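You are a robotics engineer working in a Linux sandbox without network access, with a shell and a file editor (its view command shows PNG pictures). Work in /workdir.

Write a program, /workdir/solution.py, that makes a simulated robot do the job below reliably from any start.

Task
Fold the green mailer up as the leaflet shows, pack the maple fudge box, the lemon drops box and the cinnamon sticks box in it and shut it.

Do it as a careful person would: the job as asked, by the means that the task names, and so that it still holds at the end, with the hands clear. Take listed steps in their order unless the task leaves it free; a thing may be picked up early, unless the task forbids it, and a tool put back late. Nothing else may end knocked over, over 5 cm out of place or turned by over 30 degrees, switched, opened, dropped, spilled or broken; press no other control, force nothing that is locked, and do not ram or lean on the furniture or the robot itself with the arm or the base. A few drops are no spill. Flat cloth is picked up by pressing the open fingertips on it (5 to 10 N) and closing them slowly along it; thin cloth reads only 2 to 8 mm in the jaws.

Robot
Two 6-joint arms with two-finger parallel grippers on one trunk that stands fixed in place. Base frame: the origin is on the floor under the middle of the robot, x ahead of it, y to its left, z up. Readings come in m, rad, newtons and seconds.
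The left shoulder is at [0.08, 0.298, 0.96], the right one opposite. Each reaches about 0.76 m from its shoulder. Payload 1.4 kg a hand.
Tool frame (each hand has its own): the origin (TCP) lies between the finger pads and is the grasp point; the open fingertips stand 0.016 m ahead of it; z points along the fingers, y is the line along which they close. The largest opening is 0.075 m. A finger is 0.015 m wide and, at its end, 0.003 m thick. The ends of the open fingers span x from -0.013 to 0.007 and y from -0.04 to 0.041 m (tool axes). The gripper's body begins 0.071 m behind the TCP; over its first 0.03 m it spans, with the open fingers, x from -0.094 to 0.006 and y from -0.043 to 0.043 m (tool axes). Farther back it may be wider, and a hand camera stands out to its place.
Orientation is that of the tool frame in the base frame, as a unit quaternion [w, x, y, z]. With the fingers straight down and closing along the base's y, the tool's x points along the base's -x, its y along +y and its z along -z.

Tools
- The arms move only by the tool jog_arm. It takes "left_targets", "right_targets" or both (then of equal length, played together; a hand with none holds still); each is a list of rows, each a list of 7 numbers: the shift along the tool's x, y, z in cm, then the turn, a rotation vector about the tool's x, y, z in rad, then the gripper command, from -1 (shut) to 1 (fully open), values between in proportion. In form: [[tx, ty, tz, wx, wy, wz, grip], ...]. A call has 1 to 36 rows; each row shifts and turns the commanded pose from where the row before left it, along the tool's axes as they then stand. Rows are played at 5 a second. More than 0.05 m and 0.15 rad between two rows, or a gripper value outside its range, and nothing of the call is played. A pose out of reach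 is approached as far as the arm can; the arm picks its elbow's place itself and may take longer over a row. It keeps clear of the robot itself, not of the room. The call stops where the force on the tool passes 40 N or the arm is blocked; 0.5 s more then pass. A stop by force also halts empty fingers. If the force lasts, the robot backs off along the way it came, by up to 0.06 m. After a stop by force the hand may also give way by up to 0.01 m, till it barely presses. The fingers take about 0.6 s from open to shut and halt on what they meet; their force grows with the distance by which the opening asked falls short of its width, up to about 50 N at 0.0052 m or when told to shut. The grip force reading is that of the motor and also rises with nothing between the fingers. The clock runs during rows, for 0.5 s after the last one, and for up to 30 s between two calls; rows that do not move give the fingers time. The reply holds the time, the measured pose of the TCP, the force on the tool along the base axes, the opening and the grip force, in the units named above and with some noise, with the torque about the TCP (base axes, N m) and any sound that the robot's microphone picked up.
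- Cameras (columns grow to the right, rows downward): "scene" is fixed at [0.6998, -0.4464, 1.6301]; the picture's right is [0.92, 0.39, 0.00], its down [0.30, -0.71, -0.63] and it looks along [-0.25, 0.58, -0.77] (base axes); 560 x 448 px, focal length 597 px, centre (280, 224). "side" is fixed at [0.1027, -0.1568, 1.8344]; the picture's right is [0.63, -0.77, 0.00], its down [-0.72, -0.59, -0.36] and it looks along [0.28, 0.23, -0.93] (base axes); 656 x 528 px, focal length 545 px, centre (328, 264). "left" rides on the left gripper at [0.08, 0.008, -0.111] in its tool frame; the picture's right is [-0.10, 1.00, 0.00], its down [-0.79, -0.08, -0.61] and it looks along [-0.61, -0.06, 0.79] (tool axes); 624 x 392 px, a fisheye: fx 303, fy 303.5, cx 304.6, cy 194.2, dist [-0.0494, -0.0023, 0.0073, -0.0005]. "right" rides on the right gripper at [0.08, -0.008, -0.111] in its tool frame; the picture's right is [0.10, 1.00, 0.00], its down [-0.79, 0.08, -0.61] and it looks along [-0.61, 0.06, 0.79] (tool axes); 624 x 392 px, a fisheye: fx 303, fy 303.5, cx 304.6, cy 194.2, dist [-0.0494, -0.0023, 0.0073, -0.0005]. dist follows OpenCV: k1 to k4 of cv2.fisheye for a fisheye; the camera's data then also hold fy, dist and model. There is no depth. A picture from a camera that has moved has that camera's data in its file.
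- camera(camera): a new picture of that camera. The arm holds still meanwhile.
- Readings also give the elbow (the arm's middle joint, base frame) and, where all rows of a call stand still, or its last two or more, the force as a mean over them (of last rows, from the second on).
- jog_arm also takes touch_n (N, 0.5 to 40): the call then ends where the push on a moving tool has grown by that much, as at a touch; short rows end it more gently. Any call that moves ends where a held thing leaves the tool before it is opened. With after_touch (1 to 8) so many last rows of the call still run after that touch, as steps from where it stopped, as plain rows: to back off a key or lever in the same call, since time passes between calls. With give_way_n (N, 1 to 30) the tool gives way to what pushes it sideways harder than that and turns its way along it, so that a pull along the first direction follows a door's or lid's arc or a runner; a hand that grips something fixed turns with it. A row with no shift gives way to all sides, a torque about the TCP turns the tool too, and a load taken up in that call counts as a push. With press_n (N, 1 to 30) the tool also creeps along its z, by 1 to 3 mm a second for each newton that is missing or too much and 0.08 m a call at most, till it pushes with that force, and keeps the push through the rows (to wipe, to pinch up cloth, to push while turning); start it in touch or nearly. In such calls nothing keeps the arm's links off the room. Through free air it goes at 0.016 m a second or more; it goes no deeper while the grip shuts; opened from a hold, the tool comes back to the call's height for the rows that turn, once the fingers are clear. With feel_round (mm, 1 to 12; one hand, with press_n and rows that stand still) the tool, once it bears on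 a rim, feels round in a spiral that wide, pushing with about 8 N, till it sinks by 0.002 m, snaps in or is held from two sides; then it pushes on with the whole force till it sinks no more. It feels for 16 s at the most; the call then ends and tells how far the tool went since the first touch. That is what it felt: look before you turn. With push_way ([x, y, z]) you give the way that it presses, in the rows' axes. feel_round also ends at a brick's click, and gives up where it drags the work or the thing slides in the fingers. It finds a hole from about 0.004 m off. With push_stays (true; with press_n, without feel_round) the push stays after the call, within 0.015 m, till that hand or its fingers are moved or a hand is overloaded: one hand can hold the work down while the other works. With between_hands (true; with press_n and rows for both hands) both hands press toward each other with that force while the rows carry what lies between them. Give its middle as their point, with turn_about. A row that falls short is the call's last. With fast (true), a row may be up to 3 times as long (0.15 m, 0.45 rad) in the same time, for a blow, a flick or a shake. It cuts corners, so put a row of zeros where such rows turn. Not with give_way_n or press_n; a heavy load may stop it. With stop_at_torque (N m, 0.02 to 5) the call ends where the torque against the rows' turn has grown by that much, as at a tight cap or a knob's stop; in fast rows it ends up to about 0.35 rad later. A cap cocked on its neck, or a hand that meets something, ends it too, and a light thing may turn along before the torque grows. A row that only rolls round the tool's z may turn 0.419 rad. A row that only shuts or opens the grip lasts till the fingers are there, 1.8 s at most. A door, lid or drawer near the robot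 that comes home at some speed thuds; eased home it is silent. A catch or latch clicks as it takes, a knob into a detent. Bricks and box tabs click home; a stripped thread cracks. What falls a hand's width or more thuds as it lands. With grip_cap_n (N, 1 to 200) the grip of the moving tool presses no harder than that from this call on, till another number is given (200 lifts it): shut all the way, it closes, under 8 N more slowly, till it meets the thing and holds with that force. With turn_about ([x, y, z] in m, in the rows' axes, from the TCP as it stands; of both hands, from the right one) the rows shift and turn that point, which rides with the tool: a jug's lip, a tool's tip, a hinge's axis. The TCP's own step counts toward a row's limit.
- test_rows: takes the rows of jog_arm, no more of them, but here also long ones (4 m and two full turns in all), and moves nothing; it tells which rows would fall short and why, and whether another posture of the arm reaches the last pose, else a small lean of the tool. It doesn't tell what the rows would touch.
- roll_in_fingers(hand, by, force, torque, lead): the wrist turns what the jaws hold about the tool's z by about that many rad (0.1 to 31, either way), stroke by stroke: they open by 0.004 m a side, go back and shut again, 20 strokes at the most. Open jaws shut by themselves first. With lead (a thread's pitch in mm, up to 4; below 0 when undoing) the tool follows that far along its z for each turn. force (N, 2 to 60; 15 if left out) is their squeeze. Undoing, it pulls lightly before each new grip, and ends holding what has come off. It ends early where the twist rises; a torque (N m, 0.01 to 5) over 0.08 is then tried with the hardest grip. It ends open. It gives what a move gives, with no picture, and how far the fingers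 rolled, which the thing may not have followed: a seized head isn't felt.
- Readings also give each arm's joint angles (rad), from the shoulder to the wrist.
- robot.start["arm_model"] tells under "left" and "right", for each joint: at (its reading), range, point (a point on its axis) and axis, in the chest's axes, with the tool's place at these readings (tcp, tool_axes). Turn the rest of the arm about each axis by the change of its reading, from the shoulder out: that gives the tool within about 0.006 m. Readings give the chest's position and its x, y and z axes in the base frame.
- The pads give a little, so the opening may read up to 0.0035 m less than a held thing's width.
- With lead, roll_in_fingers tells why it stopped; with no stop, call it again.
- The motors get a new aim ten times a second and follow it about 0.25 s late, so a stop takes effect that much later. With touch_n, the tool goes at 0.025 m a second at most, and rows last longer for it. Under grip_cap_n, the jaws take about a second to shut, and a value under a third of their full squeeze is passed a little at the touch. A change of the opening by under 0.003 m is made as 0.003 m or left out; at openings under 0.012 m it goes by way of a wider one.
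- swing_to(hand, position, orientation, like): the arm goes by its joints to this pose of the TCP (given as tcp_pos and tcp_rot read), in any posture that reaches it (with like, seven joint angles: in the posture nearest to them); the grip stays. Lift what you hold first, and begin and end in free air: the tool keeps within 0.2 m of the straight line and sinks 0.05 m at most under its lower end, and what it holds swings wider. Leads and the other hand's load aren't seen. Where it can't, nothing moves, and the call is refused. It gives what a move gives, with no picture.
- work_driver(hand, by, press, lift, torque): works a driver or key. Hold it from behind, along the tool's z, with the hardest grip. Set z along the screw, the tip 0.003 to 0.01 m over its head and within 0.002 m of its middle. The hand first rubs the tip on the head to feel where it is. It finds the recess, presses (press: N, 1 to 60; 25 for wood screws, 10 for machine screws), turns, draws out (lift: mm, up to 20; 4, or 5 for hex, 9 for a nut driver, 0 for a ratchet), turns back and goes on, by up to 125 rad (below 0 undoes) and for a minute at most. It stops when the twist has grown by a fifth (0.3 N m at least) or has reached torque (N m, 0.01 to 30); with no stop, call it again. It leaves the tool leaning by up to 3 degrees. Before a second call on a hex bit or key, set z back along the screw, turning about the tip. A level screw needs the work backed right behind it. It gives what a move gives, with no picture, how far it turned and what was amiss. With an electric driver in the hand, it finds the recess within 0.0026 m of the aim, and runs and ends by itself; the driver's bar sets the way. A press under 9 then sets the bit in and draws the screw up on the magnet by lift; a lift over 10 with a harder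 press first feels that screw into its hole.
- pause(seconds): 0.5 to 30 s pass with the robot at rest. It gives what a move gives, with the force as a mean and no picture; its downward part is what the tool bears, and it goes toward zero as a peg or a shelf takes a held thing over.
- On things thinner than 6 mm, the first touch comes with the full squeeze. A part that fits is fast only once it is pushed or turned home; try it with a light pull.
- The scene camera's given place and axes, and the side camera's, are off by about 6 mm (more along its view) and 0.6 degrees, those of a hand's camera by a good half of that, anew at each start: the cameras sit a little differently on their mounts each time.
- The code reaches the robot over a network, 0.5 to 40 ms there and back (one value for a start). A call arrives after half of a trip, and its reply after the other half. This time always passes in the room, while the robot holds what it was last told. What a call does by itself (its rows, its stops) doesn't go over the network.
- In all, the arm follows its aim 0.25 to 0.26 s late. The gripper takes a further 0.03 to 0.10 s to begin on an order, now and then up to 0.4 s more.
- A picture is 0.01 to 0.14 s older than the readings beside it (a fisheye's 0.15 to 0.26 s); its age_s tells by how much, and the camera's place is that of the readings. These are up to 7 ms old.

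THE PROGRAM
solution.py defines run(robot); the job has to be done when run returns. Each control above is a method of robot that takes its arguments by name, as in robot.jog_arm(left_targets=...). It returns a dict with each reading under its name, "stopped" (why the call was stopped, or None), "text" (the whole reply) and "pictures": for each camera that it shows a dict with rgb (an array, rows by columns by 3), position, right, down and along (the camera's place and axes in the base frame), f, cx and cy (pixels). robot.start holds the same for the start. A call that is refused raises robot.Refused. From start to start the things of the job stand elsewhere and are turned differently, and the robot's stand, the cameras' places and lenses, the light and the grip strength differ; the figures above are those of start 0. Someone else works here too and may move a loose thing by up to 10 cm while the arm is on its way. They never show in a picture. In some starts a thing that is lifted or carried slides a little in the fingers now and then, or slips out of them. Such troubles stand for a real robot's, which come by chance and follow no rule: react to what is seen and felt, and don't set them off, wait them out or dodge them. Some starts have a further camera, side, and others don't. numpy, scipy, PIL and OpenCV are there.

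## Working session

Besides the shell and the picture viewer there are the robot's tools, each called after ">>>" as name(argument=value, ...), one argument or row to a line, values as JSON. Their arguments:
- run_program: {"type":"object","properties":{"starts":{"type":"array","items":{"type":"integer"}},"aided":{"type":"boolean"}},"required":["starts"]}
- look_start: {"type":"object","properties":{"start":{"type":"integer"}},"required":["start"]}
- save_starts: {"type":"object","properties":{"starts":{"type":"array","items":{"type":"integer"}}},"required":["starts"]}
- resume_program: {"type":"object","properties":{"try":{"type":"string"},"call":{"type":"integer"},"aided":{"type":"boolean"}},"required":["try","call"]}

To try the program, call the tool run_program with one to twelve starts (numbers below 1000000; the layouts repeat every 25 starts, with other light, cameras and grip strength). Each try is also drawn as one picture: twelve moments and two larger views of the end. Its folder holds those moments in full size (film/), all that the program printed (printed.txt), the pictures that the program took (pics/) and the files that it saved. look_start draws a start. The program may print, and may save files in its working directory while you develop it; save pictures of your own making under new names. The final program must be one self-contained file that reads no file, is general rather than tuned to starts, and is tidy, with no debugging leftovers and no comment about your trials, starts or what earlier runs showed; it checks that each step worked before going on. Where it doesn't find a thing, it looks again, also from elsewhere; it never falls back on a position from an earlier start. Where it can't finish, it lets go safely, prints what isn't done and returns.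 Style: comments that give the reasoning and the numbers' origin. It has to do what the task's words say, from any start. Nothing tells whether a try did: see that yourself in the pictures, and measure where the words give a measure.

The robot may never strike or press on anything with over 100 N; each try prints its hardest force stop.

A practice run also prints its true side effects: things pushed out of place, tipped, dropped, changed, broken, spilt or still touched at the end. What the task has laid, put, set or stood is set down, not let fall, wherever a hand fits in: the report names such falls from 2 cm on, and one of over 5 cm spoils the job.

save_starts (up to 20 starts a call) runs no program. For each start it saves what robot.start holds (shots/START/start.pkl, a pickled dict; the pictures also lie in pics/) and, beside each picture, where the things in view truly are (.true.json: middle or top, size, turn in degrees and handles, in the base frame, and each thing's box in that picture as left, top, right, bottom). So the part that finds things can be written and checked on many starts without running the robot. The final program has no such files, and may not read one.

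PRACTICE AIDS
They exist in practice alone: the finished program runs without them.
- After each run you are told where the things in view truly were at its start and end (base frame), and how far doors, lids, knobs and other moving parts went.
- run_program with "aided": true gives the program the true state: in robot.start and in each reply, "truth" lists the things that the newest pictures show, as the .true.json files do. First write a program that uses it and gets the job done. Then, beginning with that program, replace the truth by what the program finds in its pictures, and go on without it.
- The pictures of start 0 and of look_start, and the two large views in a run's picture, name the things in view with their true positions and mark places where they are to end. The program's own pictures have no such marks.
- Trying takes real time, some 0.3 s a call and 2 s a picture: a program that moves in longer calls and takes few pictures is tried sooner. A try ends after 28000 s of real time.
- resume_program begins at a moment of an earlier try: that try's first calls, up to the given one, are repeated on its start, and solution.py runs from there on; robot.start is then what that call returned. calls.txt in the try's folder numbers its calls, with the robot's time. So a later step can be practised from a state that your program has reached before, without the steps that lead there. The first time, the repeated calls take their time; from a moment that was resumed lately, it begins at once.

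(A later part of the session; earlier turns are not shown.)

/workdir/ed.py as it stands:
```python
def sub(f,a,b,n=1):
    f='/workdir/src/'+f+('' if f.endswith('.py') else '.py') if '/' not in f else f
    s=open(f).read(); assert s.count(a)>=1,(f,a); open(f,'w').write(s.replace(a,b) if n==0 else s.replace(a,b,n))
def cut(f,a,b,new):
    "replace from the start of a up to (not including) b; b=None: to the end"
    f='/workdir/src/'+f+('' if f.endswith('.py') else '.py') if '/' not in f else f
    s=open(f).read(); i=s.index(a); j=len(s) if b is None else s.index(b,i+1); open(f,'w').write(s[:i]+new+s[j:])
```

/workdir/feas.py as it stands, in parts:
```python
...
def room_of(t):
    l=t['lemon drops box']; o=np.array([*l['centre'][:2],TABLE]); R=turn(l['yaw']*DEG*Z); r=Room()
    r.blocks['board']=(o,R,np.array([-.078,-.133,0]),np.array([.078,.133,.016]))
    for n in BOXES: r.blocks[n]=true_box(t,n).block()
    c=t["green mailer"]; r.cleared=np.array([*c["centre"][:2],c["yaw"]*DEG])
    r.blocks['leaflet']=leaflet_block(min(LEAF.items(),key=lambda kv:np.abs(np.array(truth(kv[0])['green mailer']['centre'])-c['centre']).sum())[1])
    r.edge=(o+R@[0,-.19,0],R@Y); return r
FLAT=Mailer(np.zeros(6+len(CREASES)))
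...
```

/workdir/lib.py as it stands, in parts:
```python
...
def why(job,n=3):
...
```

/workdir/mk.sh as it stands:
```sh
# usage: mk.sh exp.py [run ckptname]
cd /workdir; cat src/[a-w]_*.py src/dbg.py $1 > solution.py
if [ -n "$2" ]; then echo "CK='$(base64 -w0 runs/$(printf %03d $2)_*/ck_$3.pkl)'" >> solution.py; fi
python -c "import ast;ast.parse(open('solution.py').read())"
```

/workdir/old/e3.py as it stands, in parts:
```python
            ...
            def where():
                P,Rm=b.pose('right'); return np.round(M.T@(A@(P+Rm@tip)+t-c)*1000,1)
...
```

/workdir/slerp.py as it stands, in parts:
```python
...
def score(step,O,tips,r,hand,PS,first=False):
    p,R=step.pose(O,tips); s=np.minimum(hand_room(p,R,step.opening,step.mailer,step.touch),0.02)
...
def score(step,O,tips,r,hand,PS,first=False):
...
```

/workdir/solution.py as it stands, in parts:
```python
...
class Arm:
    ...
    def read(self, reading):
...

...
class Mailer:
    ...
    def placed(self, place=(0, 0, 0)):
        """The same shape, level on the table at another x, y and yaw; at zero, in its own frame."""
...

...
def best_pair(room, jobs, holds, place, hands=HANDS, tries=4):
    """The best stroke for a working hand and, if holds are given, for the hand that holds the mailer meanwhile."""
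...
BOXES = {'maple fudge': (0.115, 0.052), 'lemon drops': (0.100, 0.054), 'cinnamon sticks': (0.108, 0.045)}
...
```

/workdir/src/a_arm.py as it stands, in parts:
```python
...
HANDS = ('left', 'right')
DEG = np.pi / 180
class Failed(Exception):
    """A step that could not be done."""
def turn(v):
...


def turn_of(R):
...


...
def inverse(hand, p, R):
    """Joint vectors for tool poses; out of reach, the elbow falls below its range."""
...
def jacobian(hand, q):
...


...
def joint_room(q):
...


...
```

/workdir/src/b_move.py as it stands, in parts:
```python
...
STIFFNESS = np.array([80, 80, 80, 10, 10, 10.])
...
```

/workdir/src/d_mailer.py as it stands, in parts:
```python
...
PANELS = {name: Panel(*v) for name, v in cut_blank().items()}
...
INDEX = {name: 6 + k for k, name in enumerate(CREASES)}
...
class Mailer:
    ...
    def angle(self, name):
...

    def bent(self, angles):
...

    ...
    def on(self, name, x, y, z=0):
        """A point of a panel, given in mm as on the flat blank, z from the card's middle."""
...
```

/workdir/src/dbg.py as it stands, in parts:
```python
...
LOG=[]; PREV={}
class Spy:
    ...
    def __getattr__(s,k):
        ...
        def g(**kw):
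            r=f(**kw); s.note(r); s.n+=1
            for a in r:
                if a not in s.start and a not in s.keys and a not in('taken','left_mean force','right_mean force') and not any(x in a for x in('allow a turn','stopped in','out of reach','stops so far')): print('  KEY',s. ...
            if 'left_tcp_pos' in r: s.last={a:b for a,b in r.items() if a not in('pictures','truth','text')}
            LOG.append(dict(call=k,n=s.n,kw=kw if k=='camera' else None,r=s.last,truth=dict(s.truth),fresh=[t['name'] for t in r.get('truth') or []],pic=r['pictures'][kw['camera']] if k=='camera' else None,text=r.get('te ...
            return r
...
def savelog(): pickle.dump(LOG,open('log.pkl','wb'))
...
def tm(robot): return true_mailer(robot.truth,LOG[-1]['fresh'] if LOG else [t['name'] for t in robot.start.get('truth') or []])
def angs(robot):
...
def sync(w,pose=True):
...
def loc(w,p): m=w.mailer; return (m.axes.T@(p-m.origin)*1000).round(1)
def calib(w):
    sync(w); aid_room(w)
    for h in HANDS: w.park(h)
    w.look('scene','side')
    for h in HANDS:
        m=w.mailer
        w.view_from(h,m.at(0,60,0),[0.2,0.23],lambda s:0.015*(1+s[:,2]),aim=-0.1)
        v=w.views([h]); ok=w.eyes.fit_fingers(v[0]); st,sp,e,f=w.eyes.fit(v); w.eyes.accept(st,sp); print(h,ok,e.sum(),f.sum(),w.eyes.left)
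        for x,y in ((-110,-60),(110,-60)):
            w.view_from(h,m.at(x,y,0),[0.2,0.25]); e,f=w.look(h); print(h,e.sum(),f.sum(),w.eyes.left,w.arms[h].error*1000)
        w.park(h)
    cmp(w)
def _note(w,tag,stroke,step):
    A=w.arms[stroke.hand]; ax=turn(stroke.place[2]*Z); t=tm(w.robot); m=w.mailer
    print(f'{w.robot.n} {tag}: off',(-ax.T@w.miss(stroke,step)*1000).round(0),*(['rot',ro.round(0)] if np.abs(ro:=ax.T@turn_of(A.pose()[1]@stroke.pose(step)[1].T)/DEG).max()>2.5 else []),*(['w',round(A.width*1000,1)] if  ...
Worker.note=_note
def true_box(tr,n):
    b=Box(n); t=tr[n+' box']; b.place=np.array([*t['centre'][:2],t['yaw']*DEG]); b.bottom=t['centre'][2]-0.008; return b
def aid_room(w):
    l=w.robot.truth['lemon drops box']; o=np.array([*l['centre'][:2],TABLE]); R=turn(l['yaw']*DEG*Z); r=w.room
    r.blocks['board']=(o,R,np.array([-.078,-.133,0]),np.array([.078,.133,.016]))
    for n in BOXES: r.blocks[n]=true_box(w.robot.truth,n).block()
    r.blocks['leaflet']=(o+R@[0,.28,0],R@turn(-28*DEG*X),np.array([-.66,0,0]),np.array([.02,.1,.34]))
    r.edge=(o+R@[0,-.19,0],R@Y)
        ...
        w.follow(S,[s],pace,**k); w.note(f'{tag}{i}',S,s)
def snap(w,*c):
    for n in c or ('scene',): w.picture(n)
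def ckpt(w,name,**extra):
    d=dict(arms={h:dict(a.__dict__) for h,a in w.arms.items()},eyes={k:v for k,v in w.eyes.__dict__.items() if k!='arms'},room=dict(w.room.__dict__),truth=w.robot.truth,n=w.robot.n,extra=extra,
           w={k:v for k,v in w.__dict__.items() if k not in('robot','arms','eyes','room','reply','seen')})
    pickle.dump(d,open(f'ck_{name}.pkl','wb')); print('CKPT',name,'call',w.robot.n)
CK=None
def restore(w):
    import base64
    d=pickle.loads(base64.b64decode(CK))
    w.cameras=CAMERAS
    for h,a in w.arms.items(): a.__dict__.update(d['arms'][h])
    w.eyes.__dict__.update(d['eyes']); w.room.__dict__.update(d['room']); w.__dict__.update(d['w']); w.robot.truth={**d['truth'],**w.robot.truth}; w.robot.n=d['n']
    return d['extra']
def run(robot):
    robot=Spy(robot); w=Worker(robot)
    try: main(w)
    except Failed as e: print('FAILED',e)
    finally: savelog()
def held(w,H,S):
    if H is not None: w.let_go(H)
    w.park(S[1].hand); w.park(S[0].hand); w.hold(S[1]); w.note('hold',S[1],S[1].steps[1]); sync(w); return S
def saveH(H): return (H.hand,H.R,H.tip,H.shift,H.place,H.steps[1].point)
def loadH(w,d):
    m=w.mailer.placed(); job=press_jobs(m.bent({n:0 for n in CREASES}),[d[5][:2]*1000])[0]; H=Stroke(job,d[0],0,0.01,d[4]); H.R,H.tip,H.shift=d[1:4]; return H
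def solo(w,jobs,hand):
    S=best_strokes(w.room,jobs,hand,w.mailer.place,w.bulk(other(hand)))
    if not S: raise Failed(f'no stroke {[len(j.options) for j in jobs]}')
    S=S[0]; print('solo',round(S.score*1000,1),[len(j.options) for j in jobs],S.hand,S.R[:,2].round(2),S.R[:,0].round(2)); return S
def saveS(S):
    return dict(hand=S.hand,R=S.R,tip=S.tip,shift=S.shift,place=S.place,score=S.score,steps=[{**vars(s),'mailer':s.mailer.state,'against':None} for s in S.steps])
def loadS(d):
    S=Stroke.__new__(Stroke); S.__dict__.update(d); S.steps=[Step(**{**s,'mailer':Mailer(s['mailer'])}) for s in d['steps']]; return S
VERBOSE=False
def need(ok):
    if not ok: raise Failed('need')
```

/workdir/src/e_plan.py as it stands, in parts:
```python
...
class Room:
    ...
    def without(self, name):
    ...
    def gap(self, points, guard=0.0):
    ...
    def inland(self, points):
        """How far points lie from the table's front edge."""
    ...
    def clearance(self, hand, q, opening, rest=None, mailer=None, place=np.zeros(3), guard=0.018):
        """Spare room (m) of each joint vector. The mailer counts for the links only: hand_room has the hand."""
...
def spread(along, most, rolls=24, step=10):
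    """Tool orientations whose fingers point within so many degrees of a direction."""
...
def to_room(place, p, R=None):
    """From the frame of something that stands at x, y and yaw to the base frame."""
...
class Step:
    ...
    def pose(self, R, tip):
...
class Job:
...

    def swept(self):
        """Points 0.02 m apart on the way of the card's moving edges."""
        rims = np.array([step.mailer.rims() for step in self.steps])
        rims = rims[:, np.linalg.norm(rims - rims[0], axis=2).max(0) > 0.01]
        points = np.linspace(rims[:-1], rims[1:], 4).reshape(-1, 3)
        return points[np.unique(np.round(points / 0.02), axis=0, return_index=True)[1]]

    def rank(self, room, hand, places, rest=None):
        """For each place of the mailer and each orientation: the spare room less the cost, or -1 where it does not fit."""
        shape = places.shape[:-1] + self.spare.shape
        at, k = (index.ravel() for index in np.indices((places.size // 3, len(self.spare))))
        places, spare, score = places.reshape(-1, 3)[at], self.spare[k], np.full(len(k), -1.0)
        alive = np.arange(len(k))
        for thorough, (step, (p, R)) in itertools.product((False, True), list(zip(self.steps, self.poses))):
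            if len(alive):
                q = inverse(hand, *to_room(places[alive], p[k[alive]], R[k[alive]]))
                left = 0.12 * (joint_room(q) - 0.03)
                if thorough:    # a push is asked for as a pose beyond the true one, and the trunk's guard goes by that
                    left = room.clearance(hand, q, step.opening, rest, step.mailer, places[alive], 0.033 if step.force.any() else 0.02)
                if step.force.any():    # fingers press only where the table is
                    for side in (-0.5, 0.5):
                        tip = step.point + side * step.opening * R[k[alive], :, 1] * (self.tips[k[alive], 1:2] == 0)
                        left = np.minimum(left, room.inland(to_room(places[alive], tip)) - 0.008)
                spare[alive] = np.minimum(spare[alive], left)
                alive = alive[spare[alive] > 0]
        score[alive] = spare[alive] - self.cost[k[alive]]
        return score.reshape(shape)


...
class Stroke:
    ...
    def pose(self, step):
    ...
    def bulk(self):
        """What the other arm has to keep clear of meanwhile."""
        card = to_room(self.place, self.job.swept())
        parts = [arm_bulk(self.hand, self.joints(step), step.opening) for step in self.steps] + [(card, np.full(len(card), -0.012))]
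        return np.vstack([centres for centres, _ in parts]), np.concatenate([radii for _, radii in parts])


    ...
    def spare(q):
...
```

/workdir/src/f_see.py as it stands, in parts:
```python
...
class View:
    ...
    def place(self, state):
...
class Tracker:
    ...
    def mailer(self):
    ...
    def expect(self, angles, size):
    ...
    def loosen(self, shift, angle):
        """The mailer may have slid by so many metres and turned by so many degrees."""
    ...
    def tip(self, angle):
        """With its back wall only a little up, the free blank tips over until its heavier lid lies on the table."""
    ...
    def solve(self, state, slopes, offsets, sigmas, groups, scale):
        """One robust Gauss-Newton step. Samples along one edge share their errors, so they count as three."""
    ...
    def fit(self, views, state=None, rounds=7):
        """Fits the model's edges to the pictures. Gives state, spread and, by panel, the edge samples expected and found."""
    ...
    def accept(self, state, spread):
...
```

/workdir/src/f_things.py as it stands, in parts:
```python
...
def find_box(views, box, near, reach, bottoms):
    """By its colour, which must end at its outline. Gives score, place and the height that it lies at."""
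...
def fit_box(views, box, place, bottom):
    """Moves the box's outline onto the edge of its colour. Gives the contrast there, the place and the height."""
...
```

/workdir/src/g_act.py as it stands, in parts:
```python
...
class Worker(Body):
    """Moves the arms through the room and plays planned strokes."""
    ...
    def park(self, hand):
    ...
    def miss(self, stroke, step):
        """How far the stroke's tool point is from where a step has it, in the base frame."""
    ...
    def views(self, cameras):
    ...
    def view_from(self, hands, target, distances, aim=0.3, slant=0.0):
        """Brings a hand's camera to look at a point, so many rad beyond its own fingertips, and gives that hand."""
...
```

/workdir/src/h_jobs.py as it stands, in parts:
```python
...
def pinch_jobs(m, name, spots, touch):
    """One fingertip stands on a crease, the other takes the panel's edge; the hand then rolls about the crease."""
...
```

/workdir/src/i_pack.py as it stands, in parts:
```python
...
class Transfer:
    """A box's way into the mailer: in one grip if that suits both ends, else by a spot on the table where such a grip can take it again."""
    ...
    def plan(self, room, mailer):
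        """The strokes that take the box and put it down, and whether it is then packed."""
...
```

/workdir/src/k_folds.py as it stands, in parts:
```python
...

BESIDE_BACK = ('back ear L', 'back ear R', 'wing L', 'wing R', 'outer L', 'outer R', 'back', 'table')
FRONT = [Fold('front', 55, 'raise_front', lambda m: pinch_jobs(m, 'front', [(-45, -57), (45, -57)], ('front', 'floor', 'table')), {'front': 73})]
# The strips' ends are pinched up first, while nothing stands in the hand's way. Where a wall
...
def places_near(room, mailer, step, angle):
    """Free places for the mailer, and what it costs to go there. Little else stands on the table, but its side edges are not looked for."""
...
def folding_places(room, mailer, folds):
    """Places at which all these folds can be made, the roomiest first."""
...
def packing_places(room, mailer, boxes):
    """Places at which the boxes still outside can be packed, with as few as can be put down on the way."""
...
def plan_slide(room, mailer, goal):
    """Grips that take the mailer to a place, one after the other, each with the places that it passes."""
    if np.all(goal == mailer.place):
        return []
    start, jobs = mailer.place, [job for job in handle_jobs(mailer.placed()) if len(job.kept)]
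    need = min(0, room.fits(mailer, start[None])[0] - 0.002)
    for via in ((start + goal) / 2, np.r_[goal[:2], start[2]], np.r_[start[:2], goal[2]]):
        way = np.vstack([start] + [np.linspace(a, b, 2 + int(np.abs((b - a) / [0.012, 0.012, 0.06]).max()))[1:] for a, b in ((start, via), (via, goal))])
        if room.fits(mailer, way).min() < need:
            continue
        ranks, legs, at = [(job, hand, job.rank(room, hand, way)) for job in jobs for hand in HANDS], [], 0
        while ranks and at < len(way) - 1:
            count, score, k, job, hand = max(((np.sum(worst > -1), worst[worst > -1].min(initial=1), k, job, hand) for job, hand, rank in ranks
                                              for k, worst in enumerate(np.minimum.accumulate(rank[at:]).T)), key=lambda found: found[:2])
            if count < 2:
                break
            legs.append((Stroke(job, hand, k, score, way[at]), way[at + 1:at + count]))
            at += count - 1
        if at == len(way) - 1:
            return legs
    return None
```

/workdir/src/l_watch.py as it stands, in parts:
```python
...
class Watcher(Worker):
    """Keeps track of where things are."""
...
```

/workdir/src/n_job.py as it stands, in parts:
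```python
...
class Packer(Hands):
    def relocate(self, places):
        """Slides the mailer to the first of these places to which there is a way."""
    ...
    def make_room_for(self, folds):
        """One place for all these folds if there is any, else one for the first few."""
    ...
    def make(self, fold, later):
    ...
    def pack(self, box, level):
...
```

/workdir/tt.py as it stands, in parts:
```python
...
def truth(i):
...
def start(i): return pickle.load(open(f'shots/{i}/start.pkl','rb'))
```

```bash
cd /workdir && python - <<'E'
from ed import *
cut('dbg','def calib(w):','def _note(','')
cut('dbg','def _note(','def true_box','''NOTES=[]
def say(*a):
    NOTES.append(' '.join(map(str,a)))
_print=print
def print(*a,**k):
    say(*a); _print(*a,**k)
def _note(w,tag,stroke,step):
    A=w.arms[stroke.hand]; ax=turn(stroke.place[2]*Z); extra=[]
    if 'green mailer' in w.robot.truth:
        t=tm(w.robot); m=w.mailer; extra=[angs(w.robot),*(['moved',mv.round(0)] if np.abs(mv:=np.r_[loc(w,t.origin)[:2],(t.yaw-m.yaw)/DEG]).max()>1.5 else [])]
    say(f'  {w.robot.n} {tag}: off',(-ax.T@w.miss(stroke,step)*1000).round(0),*(['rot',ro.round(0)] if np.abs(ro:=ax.T@turn_of(A.pose()[1]@stroke.pose(step)[1].T)/DEG).max()>2.5 else []),*(['w',round(A.width*1000,1)] if A.width>0.0005 else []),'F',(ax.T@A.load).round(0),*(['Ft',ft.round(0)] if np.abs(ft:=ax.T@np.linalg.solve(jacobian(stroke.hand,A.q_read).T,A.trim*STIFFNESS)[:3]).max()>2.5 else []),*extra)
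Worker.note=_note
_views=Worker.views
def _v(w,cameras):
    V=_views(w,cameras); import sys
    for v,l in zip(V,LOG[-len(V):]):
        l['ctx']=dict(by=[sys._getframe(k).f_code.co_name for k in (1,2,3)],arms={h:dict(a.__dict__) for h,a in w.arms.items()},state=w.eyes.state.copy(),spread=w.eyes.spread.astype(np.float32),held=w.holder and w.holder.hand,info=getattr(w,'info',None))
    return V
Worker.views=_v
''')
cut('dbg','def aid_room','def snap(','')
cut('dbg','def ckpt(','def saveS','''def ckpt(w,name,**extra):
    d=dict(arms={h:dict(a.__dict__) for h,a in w.arms.items()},eyes={k:v for k,v in w.eyes.__dict__.items() if k!='arms'},room=dict(w.room.__dict__),truth=w.robot.truth,n=w.robot.n,extra=extra,
           boxes=[dict(b.__dict__) for b in w.boxes],holder=w.holder and saveS(w.holder),w={k:v for k,v in w.__dict__.items() if k not in('robot','arms','eyes','room','reply','seen','boxes','holder')})
    pickle.dump(d,open(f'ck_{name}.pkl','wb')); say('CKPT',name,'call',w.robot.n,'clock',w.reply.get('clock'),'wall',round(time.time()-T0))
CK=None; T0=time.time()
def restore(w):
    import base64
    d=pickle.loads(base64.b64decode(CK))
    for h,a in w.arms.items(): a.__dict__.update(d['arms'][h])
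    for b,x in zip(w.boxes,d['boxes']): b.__dict__.update(x)
    w.eyes.__dict__.update(d['eyes']); w.room.__dict__.update(d['room']); w.__dict__.update(d['w']); w.robot.truth={**d['truth'],**w.robot.truth}; w.robot.n=d['n']; w.holder=d['holder'] and loadS(d['holder'])
    return d['extra']
def run(robot):
    robot=Spy(robot); w=Packer(robot)
    try: main(w)
    except Failed as e: print('FAILED',e)
    except Exception:
        import traceback; print(traceback.format_exc())
    finally: print('calls',robot.n,'wall',round(time.time()-T0)); savelog(); open('notes.txt','w').write('\\n'.join(NOTES)+'\\n')
def whole(w,until=None):
    T=[('survey',w.survey),('calib',w.calibrate)]
    for s,folds in (('F',FRONT),('A',WALLS),('B',RIGHT_SIDE),('C',None),('D',LID)):
        if folds:
            T+=[(s,lambda f=folds:w.make_room_for(f))]+[(f'{s}{k}',lambda f=f,l=folds[k+1:]:w.make(f,l)) for k,f in enumerate(folds)]+[(s+'r',w.release)]
        else: T+=[(s,lambda:w.relocate(packing_places(w.room,w.mailer,w.boxes)))]+[(f'C{k}',lambda k=k:w.pack(w.boxes[k],k)) for k in range(3)]
    T+=[('end',lambda:[w.park(h) for h in HANDS])]
    at=restore(w)['at'] if CK else 'survey'
    for name,f in T[[n for n,_ in T].index(at):]:
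        ckpt(w,name,at=name)
        if name==until: break
        f()
''')
sub('dbg',"""print('  KEY',s.n""","""say('  KEY',s.n""")
E
cat > x_aid.py <<'E'
def inspect(w,hands,result):
    w.info=dict(before=w.eyes.state.copy(),result=result,hands=hands)
    w.eyes.expect(result,8); w.eyes.loosen(0.002,0.5)
    for c in (*FIXED,*hands[:len(hands)==1]):
        w.views([c]); sync(w)
    m=w.mailer; w.eyes.tip(m.state[INDEX['back']] if not w.holder and 3<m.angle('back')<40 else 0); m=w.mailer
    target=np.mean([m.on(n,*1000*PANELS[n].middle) for n in [*list(result)[:1],'floor']],0)
    h=w.view_from(hands,target,[0.25,0.3],0.2,0.01); w.views([h]); sync(w); w.info=None
    print('    ',w.robot.n,{n:round(w.mailer.angle(n)) for n in result})
def locate(w,box):
    h=w.view_from(HANDS,np.r_[box.place[:2],box.bottom],[0.25,0.3],0.2,0.015); w.info=dict(box=box.name); w.views(['scene']); w.views([h]); sync(w); w.info=None
    b=true_box(w.robot.truth,box.name); w.put(box,b.place,b.bottom); p=loc(w,np.r_[b.place[:2],b.bottom]); box.packed=bool(np.abs(p[:2]).max()<40)
    print('    ',w.robot.n,box.name,p,round((b.place[2]-w.mailer.yaw)/DEG),w.robot.truth[box.name+' box']['tilt'])
    if box.packed: del w.room.blocks[box.name]
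def aim_at(w,box,stroke):
    w.info=dict(box=box.name); V=w.views([stroke.hand]); w.info=None; b=true_box(w.robot.truth,box.name)
    sc,p,z=find_box(V,box,box.place,0.12,[box.bottom]); c,p,z=fit_box(V,box,p,z); p[2]+=np.pi*round((stroke.place[2]-p[2])/np.pi)
    print('     aim',round(sc,2),round(c,2),((p-b.place)[:2]*1000).round(1),round(((p[2]-b.place[2])/DEG+90)%180-90,1),round((z-b.bottom)*1000,1))
    if np.abs((p-stroke.place)/[.02,.02,.2]).max()>1: raise Failed('the box has moved')
    stroke.place=p
Watcher.inspect,Watcher.locate,Watcher.aim_at=inspect,locate,aim_at
def check(w,views):
    st,sp,e,f=w.eyes.fit(views); h=views[0].name; b=w.arms[h].pose()[0] if h in HANDS else 0; w.eyes.accept(st,sp)
    say('   look',h,f'{f.sum()}/{e.sum()}',((w.arms[h].pose()[0]-b)*1000).round(1) if h in HANDS else '',((w.mailer.place-tm(w.robot).place)*[1000,1000,1/DEG]).round(1))
Watcher.check=check
def main(w): whole(w)
E
sh mk.sh x_aid.py; cat t6.out | tail -n +9; df -h . | tail -1
```

```text
8 (0.40,0.19,-44) | front 12 | A(0.36,0.21,-92)k0 l 5s l12l12l9r10l6l10l5l-1l10l10l10 | B(0.36,0.21,-84)k0 l 3s r6r5r12 | C(0.36,0.21,-62)k0 l 15s r5*l3*l1 | D(0.32,0.21,-86)k0 l 19s r11l6r6l9
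/dev/vda        252G  2.5G   79G   3% /
```

```bash
cd /workdir && cat > lint.py <<'E'
import ast,builtins,sys,symtable
src=open(sys.argv[1] if len(sys.argv)>1 else 'solution.py').read(); top=symtable.symtable(src,'s','exec'); G={s.get_name() for s in top.get_symbols() if s.is_assigned() or s.is_imported() or s.is_namespace()}|set(dir(builtins))
used=set()
def walk(t):
    for s in t.get_symbols():
        if s.is_referenced(): used.add(s.get_name())
        if s.is_global() and s.is_referenced() and s.get_name() not in G: print('undefined',s.get_name(),'in',t.get_name())
    for c in t.get_children(): walk(c)
walk(top); T=ast.parse(src)
attrs={n.attr for n in ast.walk(T) if isinstance(n,ast.Attribute) and isinstance(n.ctx,ast.Load)}|{n.value for n in ast.walk(T) if isinstance(n,ast.Constant) and isinstance(n.value,str)}
meth={f.name for c in ast.walk(T) if isinstance(c,ast.ClassDef) for f in c.body if isinstance(f,ast.FunctionDef)}; stored={n.attr for n in ast.walk(T) if isinstance(n,ast.Attribute) and isinstance(n.ctx,ast.Store)}
print('unknown self attrs',{n.attr for n in ast.walk(T) if isinstance(n,ast.Attribute) and isinstance(n.value,ast.Name) and n.value.id in('self','w')}-meth-stored)
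print('unused globals',sorted(G-used-set(dir(builtins)))); print('unused methods',sorted(meth-attrs)); print('unused attrs',sorted(stored-attrs))
E
python lint.py; python -c "
from feas import *
for i in (2,4,9,11,14,18,23,8):
    r=room_of(truth(i)); m=FLAT.placed(r.cleared); t0=time.time(); p=next(folding_places(r,m,FRONT),None); legs=p is not None and plan_slide(r,m,p); print(i,m.place,p,legs and [(s.hand,s.score,len(w)) for s,w in legs],p is not None and best_pair(r,FRONT[0].jobs(FLAT),None,p)[0],time.time()-t0)
"; cat t6.out | tail -n +10
```

```text
unknown self attrs {'__dict__'}
unused globals ['Panel', 'VERBOSE', 'cmp', 'peak_for', 'run', 'snap']
unused methods ['__getattr__', 'ang', 'fold_all', 'frame', 'pack_all', 'sigma']
unused attrs ['finger_left', 'free']
2 [0.242 0.212 -0.4363] None False False 0.05283999443054199
4 [0.417 -0.141 -1.396] [0.357 -0.161 -1.396] [('right', np.float64(0.012), 6)] 0.0023469799629730857 0.6098659038543701
9 [0.317 0.04 -1.431] [0.357 0.26 -1.431] None 0.0023469799629730857 0.3806290626525879
11 [0.431 -0.176 -1.414] [0.351 -0.176 -1.414] [('right', np.float64(0.012), 8)] 0.0023469799629730857 0.48909783363342285
14 [0.319 0.226 -1.361] [0.359 0.166 -1.361] [('left', np.float64(0.012), 6)] 0.0023469799629730857 0.41994619369506836
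18 [0.288 0.154 -0.9076] None False False 0.05154061317443848
23 [0.388 0.165 -1.204] [0.388 0.165 -1.204] [] 0.0023469799629730857 0.11346578598022461
8 [0.401 0.186 -0.7679] [0.401 0.186 -0.7679] [] 0.0023469799629730857 0.1052396297454834
```

```bash
cd /workdir && cat > t14.py <<'E'
from feas import *
import itertools
def jobs(spots,leans,roll,over):
    g=pinch_jobs.__globals__; g['PINCH_ROLL'],g['OVER_ROLL']=roll,over; f=g['family']; g['family']=lambda c,l,t,**k:f(c,leans,t,**k)
    J=pinch_jobs(FLAT,'front',[(x,-57) for x in spots],('front','floor','table')); g['family']=f; return J
for name,J in (('now',jobs((-45,45),(-8,0,8),50,46)),('spots',jobs((-76,-25,25,76),(-8,0,8),50,46)),('lean',jobs((-76,-25,25,76),(-14,-7,0,7,14),50,46)),('roll44',jobs((-76,-25,25,76),(-8,0,8),44,40)),('both',jobs((-76,-25,25,76),(-14,-7,0,7,14),44,40))):
    out=[]
    for i in range(25):
        r=room_of(truth(i)); m=FLAT.placed(r.cleared); P,c=places_near(r,m,.02,8); s=sc(r,J,P); d=np.linalg.norm((P-m.place)[:,:2],axis=1)[s>-1]
        if not len(d) or d.min()>0: out.append(f'{i}:{round(d.min()*100) if len(d) else None}({len(d)}/{len(P)})')
    print(name,[len(j.options) for j in J],*out)
E
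OMP_NUM_THREADS=1 python t14.py;  cat t6.out | tail -n +10
```

```text
now [2, 2] 0:6(1/71) 1:None(0/45) 2:None(0/13) 3:None(0/41) 4:6(19/105) 5:None(0/29) 6:3(4/65) 9:22(4/107) 10:7(2/80) 11:6(18/84) 12:3(6/72) 13:None(0/29) 14:7(2/47) 15:2(4/69) 16:7(2/55) 17:3(9/59) 18:None(0/41) 19:None(0/25) 20:None(0/48) 21:None(0/44) 22:4(2/52)
spots [2, 3, 3, 2] 2:None(0/13) 3:None(0/41) 4:6(40/105) 5:None(0/29) 9:20(7/107) 10:2(12/80) 11:6(35/84) 13:3(2/29) 14:4(6/47) 16:3(7/55) 18:None(0/41) 19:None(0/25) 21:4(4/44)
lean [2, 4, 4, 2] 2:None(0/13) 3:None(0/41) 4:6(40/105) 5:None(0/29) 9:20(8/107) 10:2(12/80) 11:6(36/84) 13:3(2/29) 14:4(6/47) 16:3(7/55) 18:None(0/41) 19:None(0/25) 21:4(4/44)
roll44 [2, 3, 3, 2] 2:None(0/13) 3:None(0/41) 4:2(69/105) 5:None(0/29) 9:20(9/107) 10:2(12/80) 11:2(61/84) 13:3(2/29) 14:4(6/47) 16:3(7/55) 18:None(0/41) 19:None(0/25) 21:4(4/44)
both [2, 3, 3, 2] 2:None(0/13) 3:None(0/41) 4:2(68/105) 5:None(0/29) 9:20(9/107) 10:2(12/80) 11:2(59/84) 13:3(2/29) 14:4(6/47) 16:3(7/55) 18:None(0/41) 19:None(0/25) 21:4(4/44)
```

```bash
cd /workdir && cat > t15.py <<'E'
from feas import *
J=pinch_jobs(FLAT,'front',[(x,-57) for x in (-76,-25,25,76)],('front','floor','table'))
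why(J[1],6)
for i in (0,2,3,5,9,14,18,19):
    r=room_of(truth(i)); P=r.cleared; print(i,P)
    for j in J:
        for h in HANDS:
            Q=np.array([inverse(h,*to_room(P,p,R)) for p,R in j.poses]); C=np.array([r.clearance(h,q,s.opening,None,s.mailer,P,.033 if s.force.any() else .02) for q,s in zip(Q,j.steps)]); k=C.min(0).argmax()
            if C.min(0)[k]>-.02: print('   ',h,round(j.steps[1].point[0]*1000),(C[:,k]*1000).round(),'jr',joint_room(Q[:,k]).round(2),'inl',round(1000*r.inland(to_room(P,j.steps[1].point))),j.options[k][:,0].round(1))
E
OMP_NUM_THREADS=1 python t15.py; ps aux | grep t6 | head -2
```

```text
best per step [22 14 13 13 2 30]
 z [0 0.04 -1] x [-1 0 0] [22 14 13 13 2 30]
    {'floor': -1, 'front': -3} table 1 40
 z [0.14 0.04 -0.99] x [-0.99 0.01 -0.14] [22 13 13 13 2 29]
    {'floor': -1, 'front': -3} table 1 40
 z [-0.14 0.04 -0.99] x [0.99 0.01 -0.14] [22 13 13 13 1 29]
    {'floor': -1, 'front': -3, 'front ear L': 3} table 1 40
 z [0 0.04 -1] x [1 0 0] [22 14 13 13 -3 30]
    {'floor': -1, 'front': -3, 'front ear L': -3} table 1 40
 z [0.14 0.04 -0.99] x [0.99 -0.01 0.14] [22 13 13 13 -6 29]
    {'floor': -1, 'front ball7': 7, 'front': -3, 'front ear L ball7': 8, 'front ear L': -3} table 1 31
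 z [-0.14 0.04 -0.99] x [-0.99 -0.01 0.14] [22 13 13 13 -8 29]
    {'floor': -1, 'front ball7': 4, 'front': -3} table 1 31
0 [0.325 0.269 -0.6283]
    left -25 [19 -13 18 42 36 40] jr [0.66 0.63 0.78 0.51 0.58 0.75] inl 120 [-1 0 0]
    left 25 [30 8 39 54 36 61] jr [0.74 0.72 0.86 0.61 0.66 0.81] inl 128 [-1 0 -0.1]
2 [0.242 0.212 -0.4363]
3 [0.318 0.235 -0.7679]
    left -25 [16 -18 16 42 36 34] jr [0.65 0.62 0.78 0.51 0.57 0.75] inl 143 [-1 0 0]
    left 25 [22 -2 34 54 36 55] jr [0.73 0.71 0.86 0.6 0.66 0.81] inl 144 [-1 0 -0.1]
5 [0.312 0.151 -1.134]
    left 25 [8 -7 32 47 36 48] jr [0.8 0.78 0.92 0.47 0.53 0.86] inl 125 [-1 0 -0.1]
9 [0.317 0.04 -1.431]
    left -25 [-9 -20 15 14 20 41] jr [0.92 0.99 0.65 0.15 0.2 0.69] inl 117 [-1 0 0]
    left 25 [-3 -14 21 21 26 44] jr [1 1.08 0.73 0.2 0.25 0.79] inl 124 [-1 0 -0.1]
    right 76 [-5 -17 27 -4 2 53] jr [0.91 0.89 0.63 0 0.05 0.82] inl 131 [1 0 -0.1]
14 [0.319 0.226 -1.361]
    left -25 [-8 -18 16 29 36 42] jr [0.43 0.41 0.76 0.27 0.34 0.61] inl 161 [-1 0 0]
    left 25 [1 -9 26 31 36 46] jr [0.49 0.47 0.82 0.29 0.36 0.63] inl 134 [-1 0 -0.1]
18 [0.288 0.154 -0.9076]
19 [0.283 0.173 -0.7156]
agent     9308  0.0  0.0   4320  2640 ?        S    07:12   0:00 grep t6
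```

```bash
cd /workdir && python - <<'E'
from ed import *
sub('k_folds',"[(-45, -57), (45, -57)], ('front', 'floor', 'table'))","[(x, -57) for x in (-70, -30, 30, 70)], BESIDE_FRONT)")
sub('k_folds',"BESIDE_BACK =","BESIDE_FRONT = ('front ear L', 'front ear R', 'floor', 'front', 'table')\nBESIDE_BACK =")
sub('/workdir/t14.py',"('front','floor','table')","BESIDE_FRONT")
sub('/workdir/t14.py',"(-76,-25,25,76)","(-70,-30,30,70)",0)
E
OMP_NUM_THREADS=1 python t14.py;  cat t6.out | tail -n +10
```

```text
now [4, 4] 2:None(0/13) 4:6(31/105) 9:20(8/107) 11:6(31/84) 14:4(6/47) 18:3(2/41) 19:None(0/25)
spots [5, 4, 4, 5] 4:6(41/105) 9:20(8/107) 11:6(42/84)
lean [5, 4, 4, 5] 4:6(39/105) 9:20(8/107) 11:6(40/84)
roll44 [5, 4, 4, 5] 4:2(70/105) 9:20(9/107) 11:2(67/84)
both [5, 4, 4, 5] 4:2(68/105) 9:20(9/107) 11:2(66/84)
9 (0.32,0.04,-82) | front -1000 | A FAIL | A(0.35,0.20,-86)k-1  40s l12l12l9r-1l9l11l5l-1l12l10l12 | B(0.35,0.20,-86)k0  5s r6r5r12 | C(0.27,0.12,-86)k0 r 38s r4r6r6 | D(0.31,0.16,-94)k0 r 24s r11l4r6l9
```

```bash
cd /workdir && pkill -f t6.py; python - <<'E'
from ed import *
sub('k_folds',"for via in ((start + goal) / 2, np.r_[goal[:2], start[2]], np.r_[start[:2], goal[2]]):\n","for first in sorted(itertools.product((0, 1), repeat=3), key=lambda moves: moves[0] != moves[1])[:-1]:    # which of x, y and yaw change first\n        via = np.where(first, goal, start)\n")
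sub('k_folds',"[:-1]:    # which",":    # which")
cut('e_plan','    def swept(self):','    def rank(','''    @functools.cached_property
    def swept(self):
        """Points 0.02 m apart on the way of the card's moving edges."""
        rims = np.array([step.mailer.rims() if step.mailer else np.zeros((0, 3)) for step in self.steps])
        rims = rims[:, np.linalg.norm(rims - rims[0], axis=2).max(0) > 0.01]
        points = np.linspace(rims[:-1], rims[1:], 4).reshape(-1, 3)
        return points[np.unique(np.round(points / 0.02), axis=0, return_index=True)[1]]

''')
sub('e_plan','self.job.swept())','self.job.swept)')
sub('e_plan',"        score[alive] = spare[alive]","""        left = np.unique(at[alive], return_index=True, return_inverse=True)
        alive = alive[(room.gap(to_room(places[alive[left[1]], None], self.swept)).min(-1, initial=1) > 0.004)[left[2]]]
        score[alive] = spare[alive]""")
sub('e_plan',"""        left = np.unique(at[alive], return_index=True, return_inverse=True)
        alive = alive[(room.gap(to_room(places[alive[left[1]], None], self.swept)).min(-1, initial=1) > 0.004)[left[2]]]
""","""        _, first, same = np.unique(at[alive], return_index=True, return_inverse=True)
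        alive = alive[room.gap(to_room(places[alive[first], None], self.swept)).min(-1, initial=1)[same] > 0.004]
""")
sub('a_arm','import itertools','import functools\nimport itertools')
E
cat > t6.py <<'E'
from feas import *
def pl(p): return f'({p[0]:.2f},{p[1]:.2f},{p[2]/DEG:.0f})'
def reloc(r,m,places):
    for k,p in enumerate(places):
        legs=plan_slide(r,m,p)
        if legs is not None: return m.placed(p),(pl(p)+(f'k{k}' if k else '')+''.join(l[0].hand[0].upper() for l in legs) if legs else '')
    return None,''
def room_for(r,m,folds):
    for n in sorted({len(folds),(len(folds)+1)//2,1})[::-1]:
        q,s=reloc(r,m,folding_places(r,m,folds[:n]))
        if q: return q,s+(f'n{n}' if n<len(folds) else '')+' '
    return m.placed([.35,.2,-1.5]),'FAIL '
for i in map(int,sys.argv[1:]):
    t=truth(i); r=room_of(t); m=FLAT.placed(r.cleared); out=[pl(m.place)]
    boxes=[true_box(t,n) for n in BOXES]
    for name,folds in (('F',FRONT),('A',WALLS),('B',RIGHT_SIDE),('C',None),('D',LID)):
        t0=time.time()
        if folds:
            m,s=room_for(r,m,folds)
            for k,f in enumerate(folds):
                for _ in range(2):
                    sh=m.placed(); q,a,b=best_pair(r,f.jobs(sh),f.holds and f.holds(sh),m.place,f.hands)
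                    if a or _: break
                    m,x=room_for(r,m,folds[k:]); s+=' '+x
                s+=(a.hand[0]+f'{q*1000:.0f}' if a else '?'); m=m.bent(f.result)
        else:
            q,s=reloc(r,m,packing_places(r,m,boxes)); m=q or m
            for lv,b in enumerate(boxes):
                x=Transfer(m,b,lv).plan(r,m); s+=(x[0].hand[0]+f'{x[0].score*1000:.0f}'+('' if x[2] else '*')) if x else '?'; r=r.without(b.name)
        out.append(f'{name} {s} {time.time()-t0:.0f}s')
    print(i,' | '.join(out),flush=True)
E
export OMP_NUM_THREADS=1; (python t6.py 2 9 13 15 18 19 20 22 11 14 23 24 10 12 16 17 21 > t6.out 2>&1 &); sh mk.sh x_aid.py; python lint.py
```

```text
unknown self attrs {'__dict__'}
unused globals ['Panel', 'VERBOSE', 'cmp', 'peak_for', 'run', 'snap']
unused methods ['__getattr__', 'ang', 'fold_all', 'frame', 'pack_all', 'sigma']
unused attrs ['finger_left', 'free']
```

>>> run_program(
  starts=[8],
  aided=true,
)

```text
start 8: the program ran to its end; ended at 859 s after 631 calls; force stops 2, the hardest at 44 N; side effects: none; picture: runs/058_start8/film.png
truly, at the start (base frame, m): green mailer middle [0.401, 0.186, 0.751], turned -44.0 degrees; maple fudge box middle [0.581, -0.098, 0.774], turned -45.0 degrees; green mailer inside top [0.404, 0.189, 0.753], turned -44.0 degrees; lemon drops box middle [0.643, -0.035, 0.774], turned -45.0 degrees; cinnamon sticks box middle [0.706, 0.027, 0.774], turned -45.0 degrees; green mailer left outer wall middle [0.308, 0.275, 0.751], turned to -0.0 degrees (shut 90.0, open 0.0); green mailer left front ear middle [0.255, 0.2, 0.751], turned to -0.0 degrees (shut 90.0, open 0.0); green mailer left wall top middle [0.279, 0.302, 0.751], turned to 0.0 degrees (shut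 90.0, open 0.0); green mailer left inner wall middle [0.252, 0.328, 0.751], turned to 0.0 degrees (shut 90.0, open 0.0); green mailer left back ear middle [0.38, 0.331, 0.751], turned to 0.0 degrees (shut 90.0, open 0.0); green mailer front wall middle [0.338, 0.12, 0.751], turned to 0.0 degrees (shut 90.0, open 0.0); green mailer back wall middle [0.465, 0.253, 0.751], turned to -0.0 degrees (shut 90.0, open 0.0); green mailer right front ear middle [0.422, 0.041, 0.751], turned to -0.0 degrees (shut 90.0, open 0.0); green mailer left lid wing middle [0.448, 0.393, 0.751], turned to 0.0 degrees (shut 90.0, open 0.0); green mailer right outer wall middle [0.495, 0.097, 0.751], turned to -0.0 degrees (shut 90.0, open 0.0); green mailer lid middle [0.527, 0.318, 0.751], turned to -0.0 degrees (shut 90.0, open 0.0)
truly, at the end (base frame, m): green mailer middle [0.348, 0.2, 0.751], turned -86.0 degrees; maple fudge box middle [0.581, -0.098, 0.774], turned -45.0 degrees; green mailer inside top [0.352, 0.2, 0.753], turned -86.0 degrees; lemon drops box middle [0.643, -0.035, 0.774], turned -45.0 degrees; cinnamon sticks box middle [0.706, 0.027, 0.774], turned -45.0 degrees; green mailer left wall top middle [0.342, 0.29, 0.823], turned to 81.0 degrees (shut 90.0, open 0.0); green mailer right lid wing middle [0.446, 0.098, 0.867], turned to -5.0 degrees (shut 90.0, open 0.0); green mailer left front ear middle [0.31, 0.288, 0.786], turned to 89.5 degrees (shut 90.0, open 0.0); green mailer left inner wall middle [0.342, 0.286, 0.789], turned to 98.4 degrees (shut 90.0, open 0.0); green mailer left outer wall middle [0.341, 0.293, 0.787], turned to 89.7 degrees (shut 90.0, open 0.0); green mailer left back ear middle [0.374, 0.292, 0.786], turned to 89.5 degrees (shut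 90.0, open 0.0); green mailer left lid wing middle [0.428, 0.314, 0.868], turned to 1.2 degrees (shut 90.0, open 0.0); green mailer right back ear middle [0.388, 0.105, 0.786], turned to 73.0 degrees (shut 90.0, open 0.0); green mailer front wall middle [0.291, 0.196, 0.787], turned to 88.9 degrees (shut 90.0, open 0.0); green mailer lid middle [0.437, 0.206, 0.868], turned to -31.9 degrees (shut 90.0, open 0.0); green mailer back wall middle [0.405, 0.204, 0.787], turned to 88.3 degrees (shut 90.0, open 0.0)
truly, parts that move: green mailer left outer wall turns from 90 (shut) to 0 (open) degrees: -0 at the start, -5.1 to 90.3 on the way, 89.7 at the end; green mailer left front ear turns from 90 (shut) to 0 (open) degrees: -0 at the start, -71.3 to 149.1 on the way, 89.5 at the end; green mailer left wall top turns from 90 (shut) to 0 (open) degrees: 0 at the start, -5.8 to 98.2 on the way, 81 at the end; green mailer left inner wall turns from 90 (shut) to 0 (open) degrees: 0 at the start, 0 to 109.5 on the way, 98.4 at the end; green mailer left back ear turns from 90 (shut) to 0 (open) degrees: 0 at the start, -74.7 to 147.1 on the way, 89.5 at the end; green mailer front wall turns from 90 (shut) to 0 (open) degrees: 0 at the start, 0 to 160.6 on the way, 88.9 at the end; green mailer back wall turns from 90 (shut) to 0 (open) degrees: -0 at the start, -0.9 to 95.8 on the way, 88.3 at the end; green mailer right front ear turns from 90 (shut) to 0 (open) degrees: -0 at the start, -71.3 to 0.1 on the way, -38.6 at the end
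survey 3.62 [np.float64(2.23), np.float64(2.78), np.float64(3.92)]
fingers left True
fingers right True
relocate [0.399 0.183] -44 []
--- front raise_front left 2
     64 {'front': 4}
--- front raise_front left 2
     102 {'front': 69}
relocate [0.348 0.206] -89 ['left']
     121 {}
--- inner L pinch left 12
     143 {'inner L': 22}
--- inner R pinch left 12
     170 {'inner R': 21}
--- back pinch left 9
     191 {'back': 9}
--- back pinch left 9
     215 {'back': 21}
--- back swing right 12
  lag right 81 [0.01 0.09 0.02 0.14 -0.21 0.04]
  lag right 85 [0 0.09 0.03 0.14 -0.21 0.03]
  lag right 87 [0 0.09 0.03 0.15 -0.21 0.03]
  lag right 89 [0 0.09 0.03 0.16 -0.21 0.04]
     272 {'back': 58, 'lid': 1}
  lag right 159 [0 0.12 0.08 0.32 -0.02 -0.01]
Stopped: stopped in row 5 (right hand): the arm was blocked (hand on something 
  lag right 111 [-0.01 0.09 0.05 0.23 -0.02 0.03]
--- back swing_over left 7
     330 {'back': 89, 'lid': -30, 'back ear L': -40, 'back ear R': -40}
--- front push_over left 11
     372 {'front': 95, 'front ear L': -39, 'front ear R': -39}
--- back ear L push left 7
     415 {'back ear L': 85}
--- front ear L push left 6
     452 {'front ear L': 84}
--- back nudge left 11
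     471 {'back': 91}
--- front nudge left 10
     488 {'front': 92}
--- outer L roll_strip left 11
table 0.0024
  lag left 36 [-0.01 0.13 0.04 -0.21 -0.04 0.05]
Stopped: stopped in row 1 (left hand): the force on the tool passed its limit a
  lag right 111 [0 0.09 0.06 0.21 -0.04 -0.02]
     547 {'outer L': 90, 'top L': 80, 'inner L': 99, 'front ear L': 90, 'back ear L': 90, 'front': 88, 'back': 88}
relocate [0.349 0.19] -86 ['left']
     570 {}
--- back ear R push right 5
  lag right 28 [-0.01 0.06 0.01 -0.07 -0.07 0.02]
Stopped: stopped in row 1 (right hand): the force on the tool passed its limit 
While folding the back ear R: the hand was held up.
     613 {'back ear R': 73}
While folding the back ear R: no place at which the back ear R can be folded.
     621 {'back ear R': 73}
While folding the back ear R: no place at which the back ear R can be folded.
     626 {'back ear R': 73}
While folding the back ear R: no place at which the back ear R can be folded.
     631 {'back ear R': 73}
FAILED the back ear R does not stay folded
calls 631 wall 810
```

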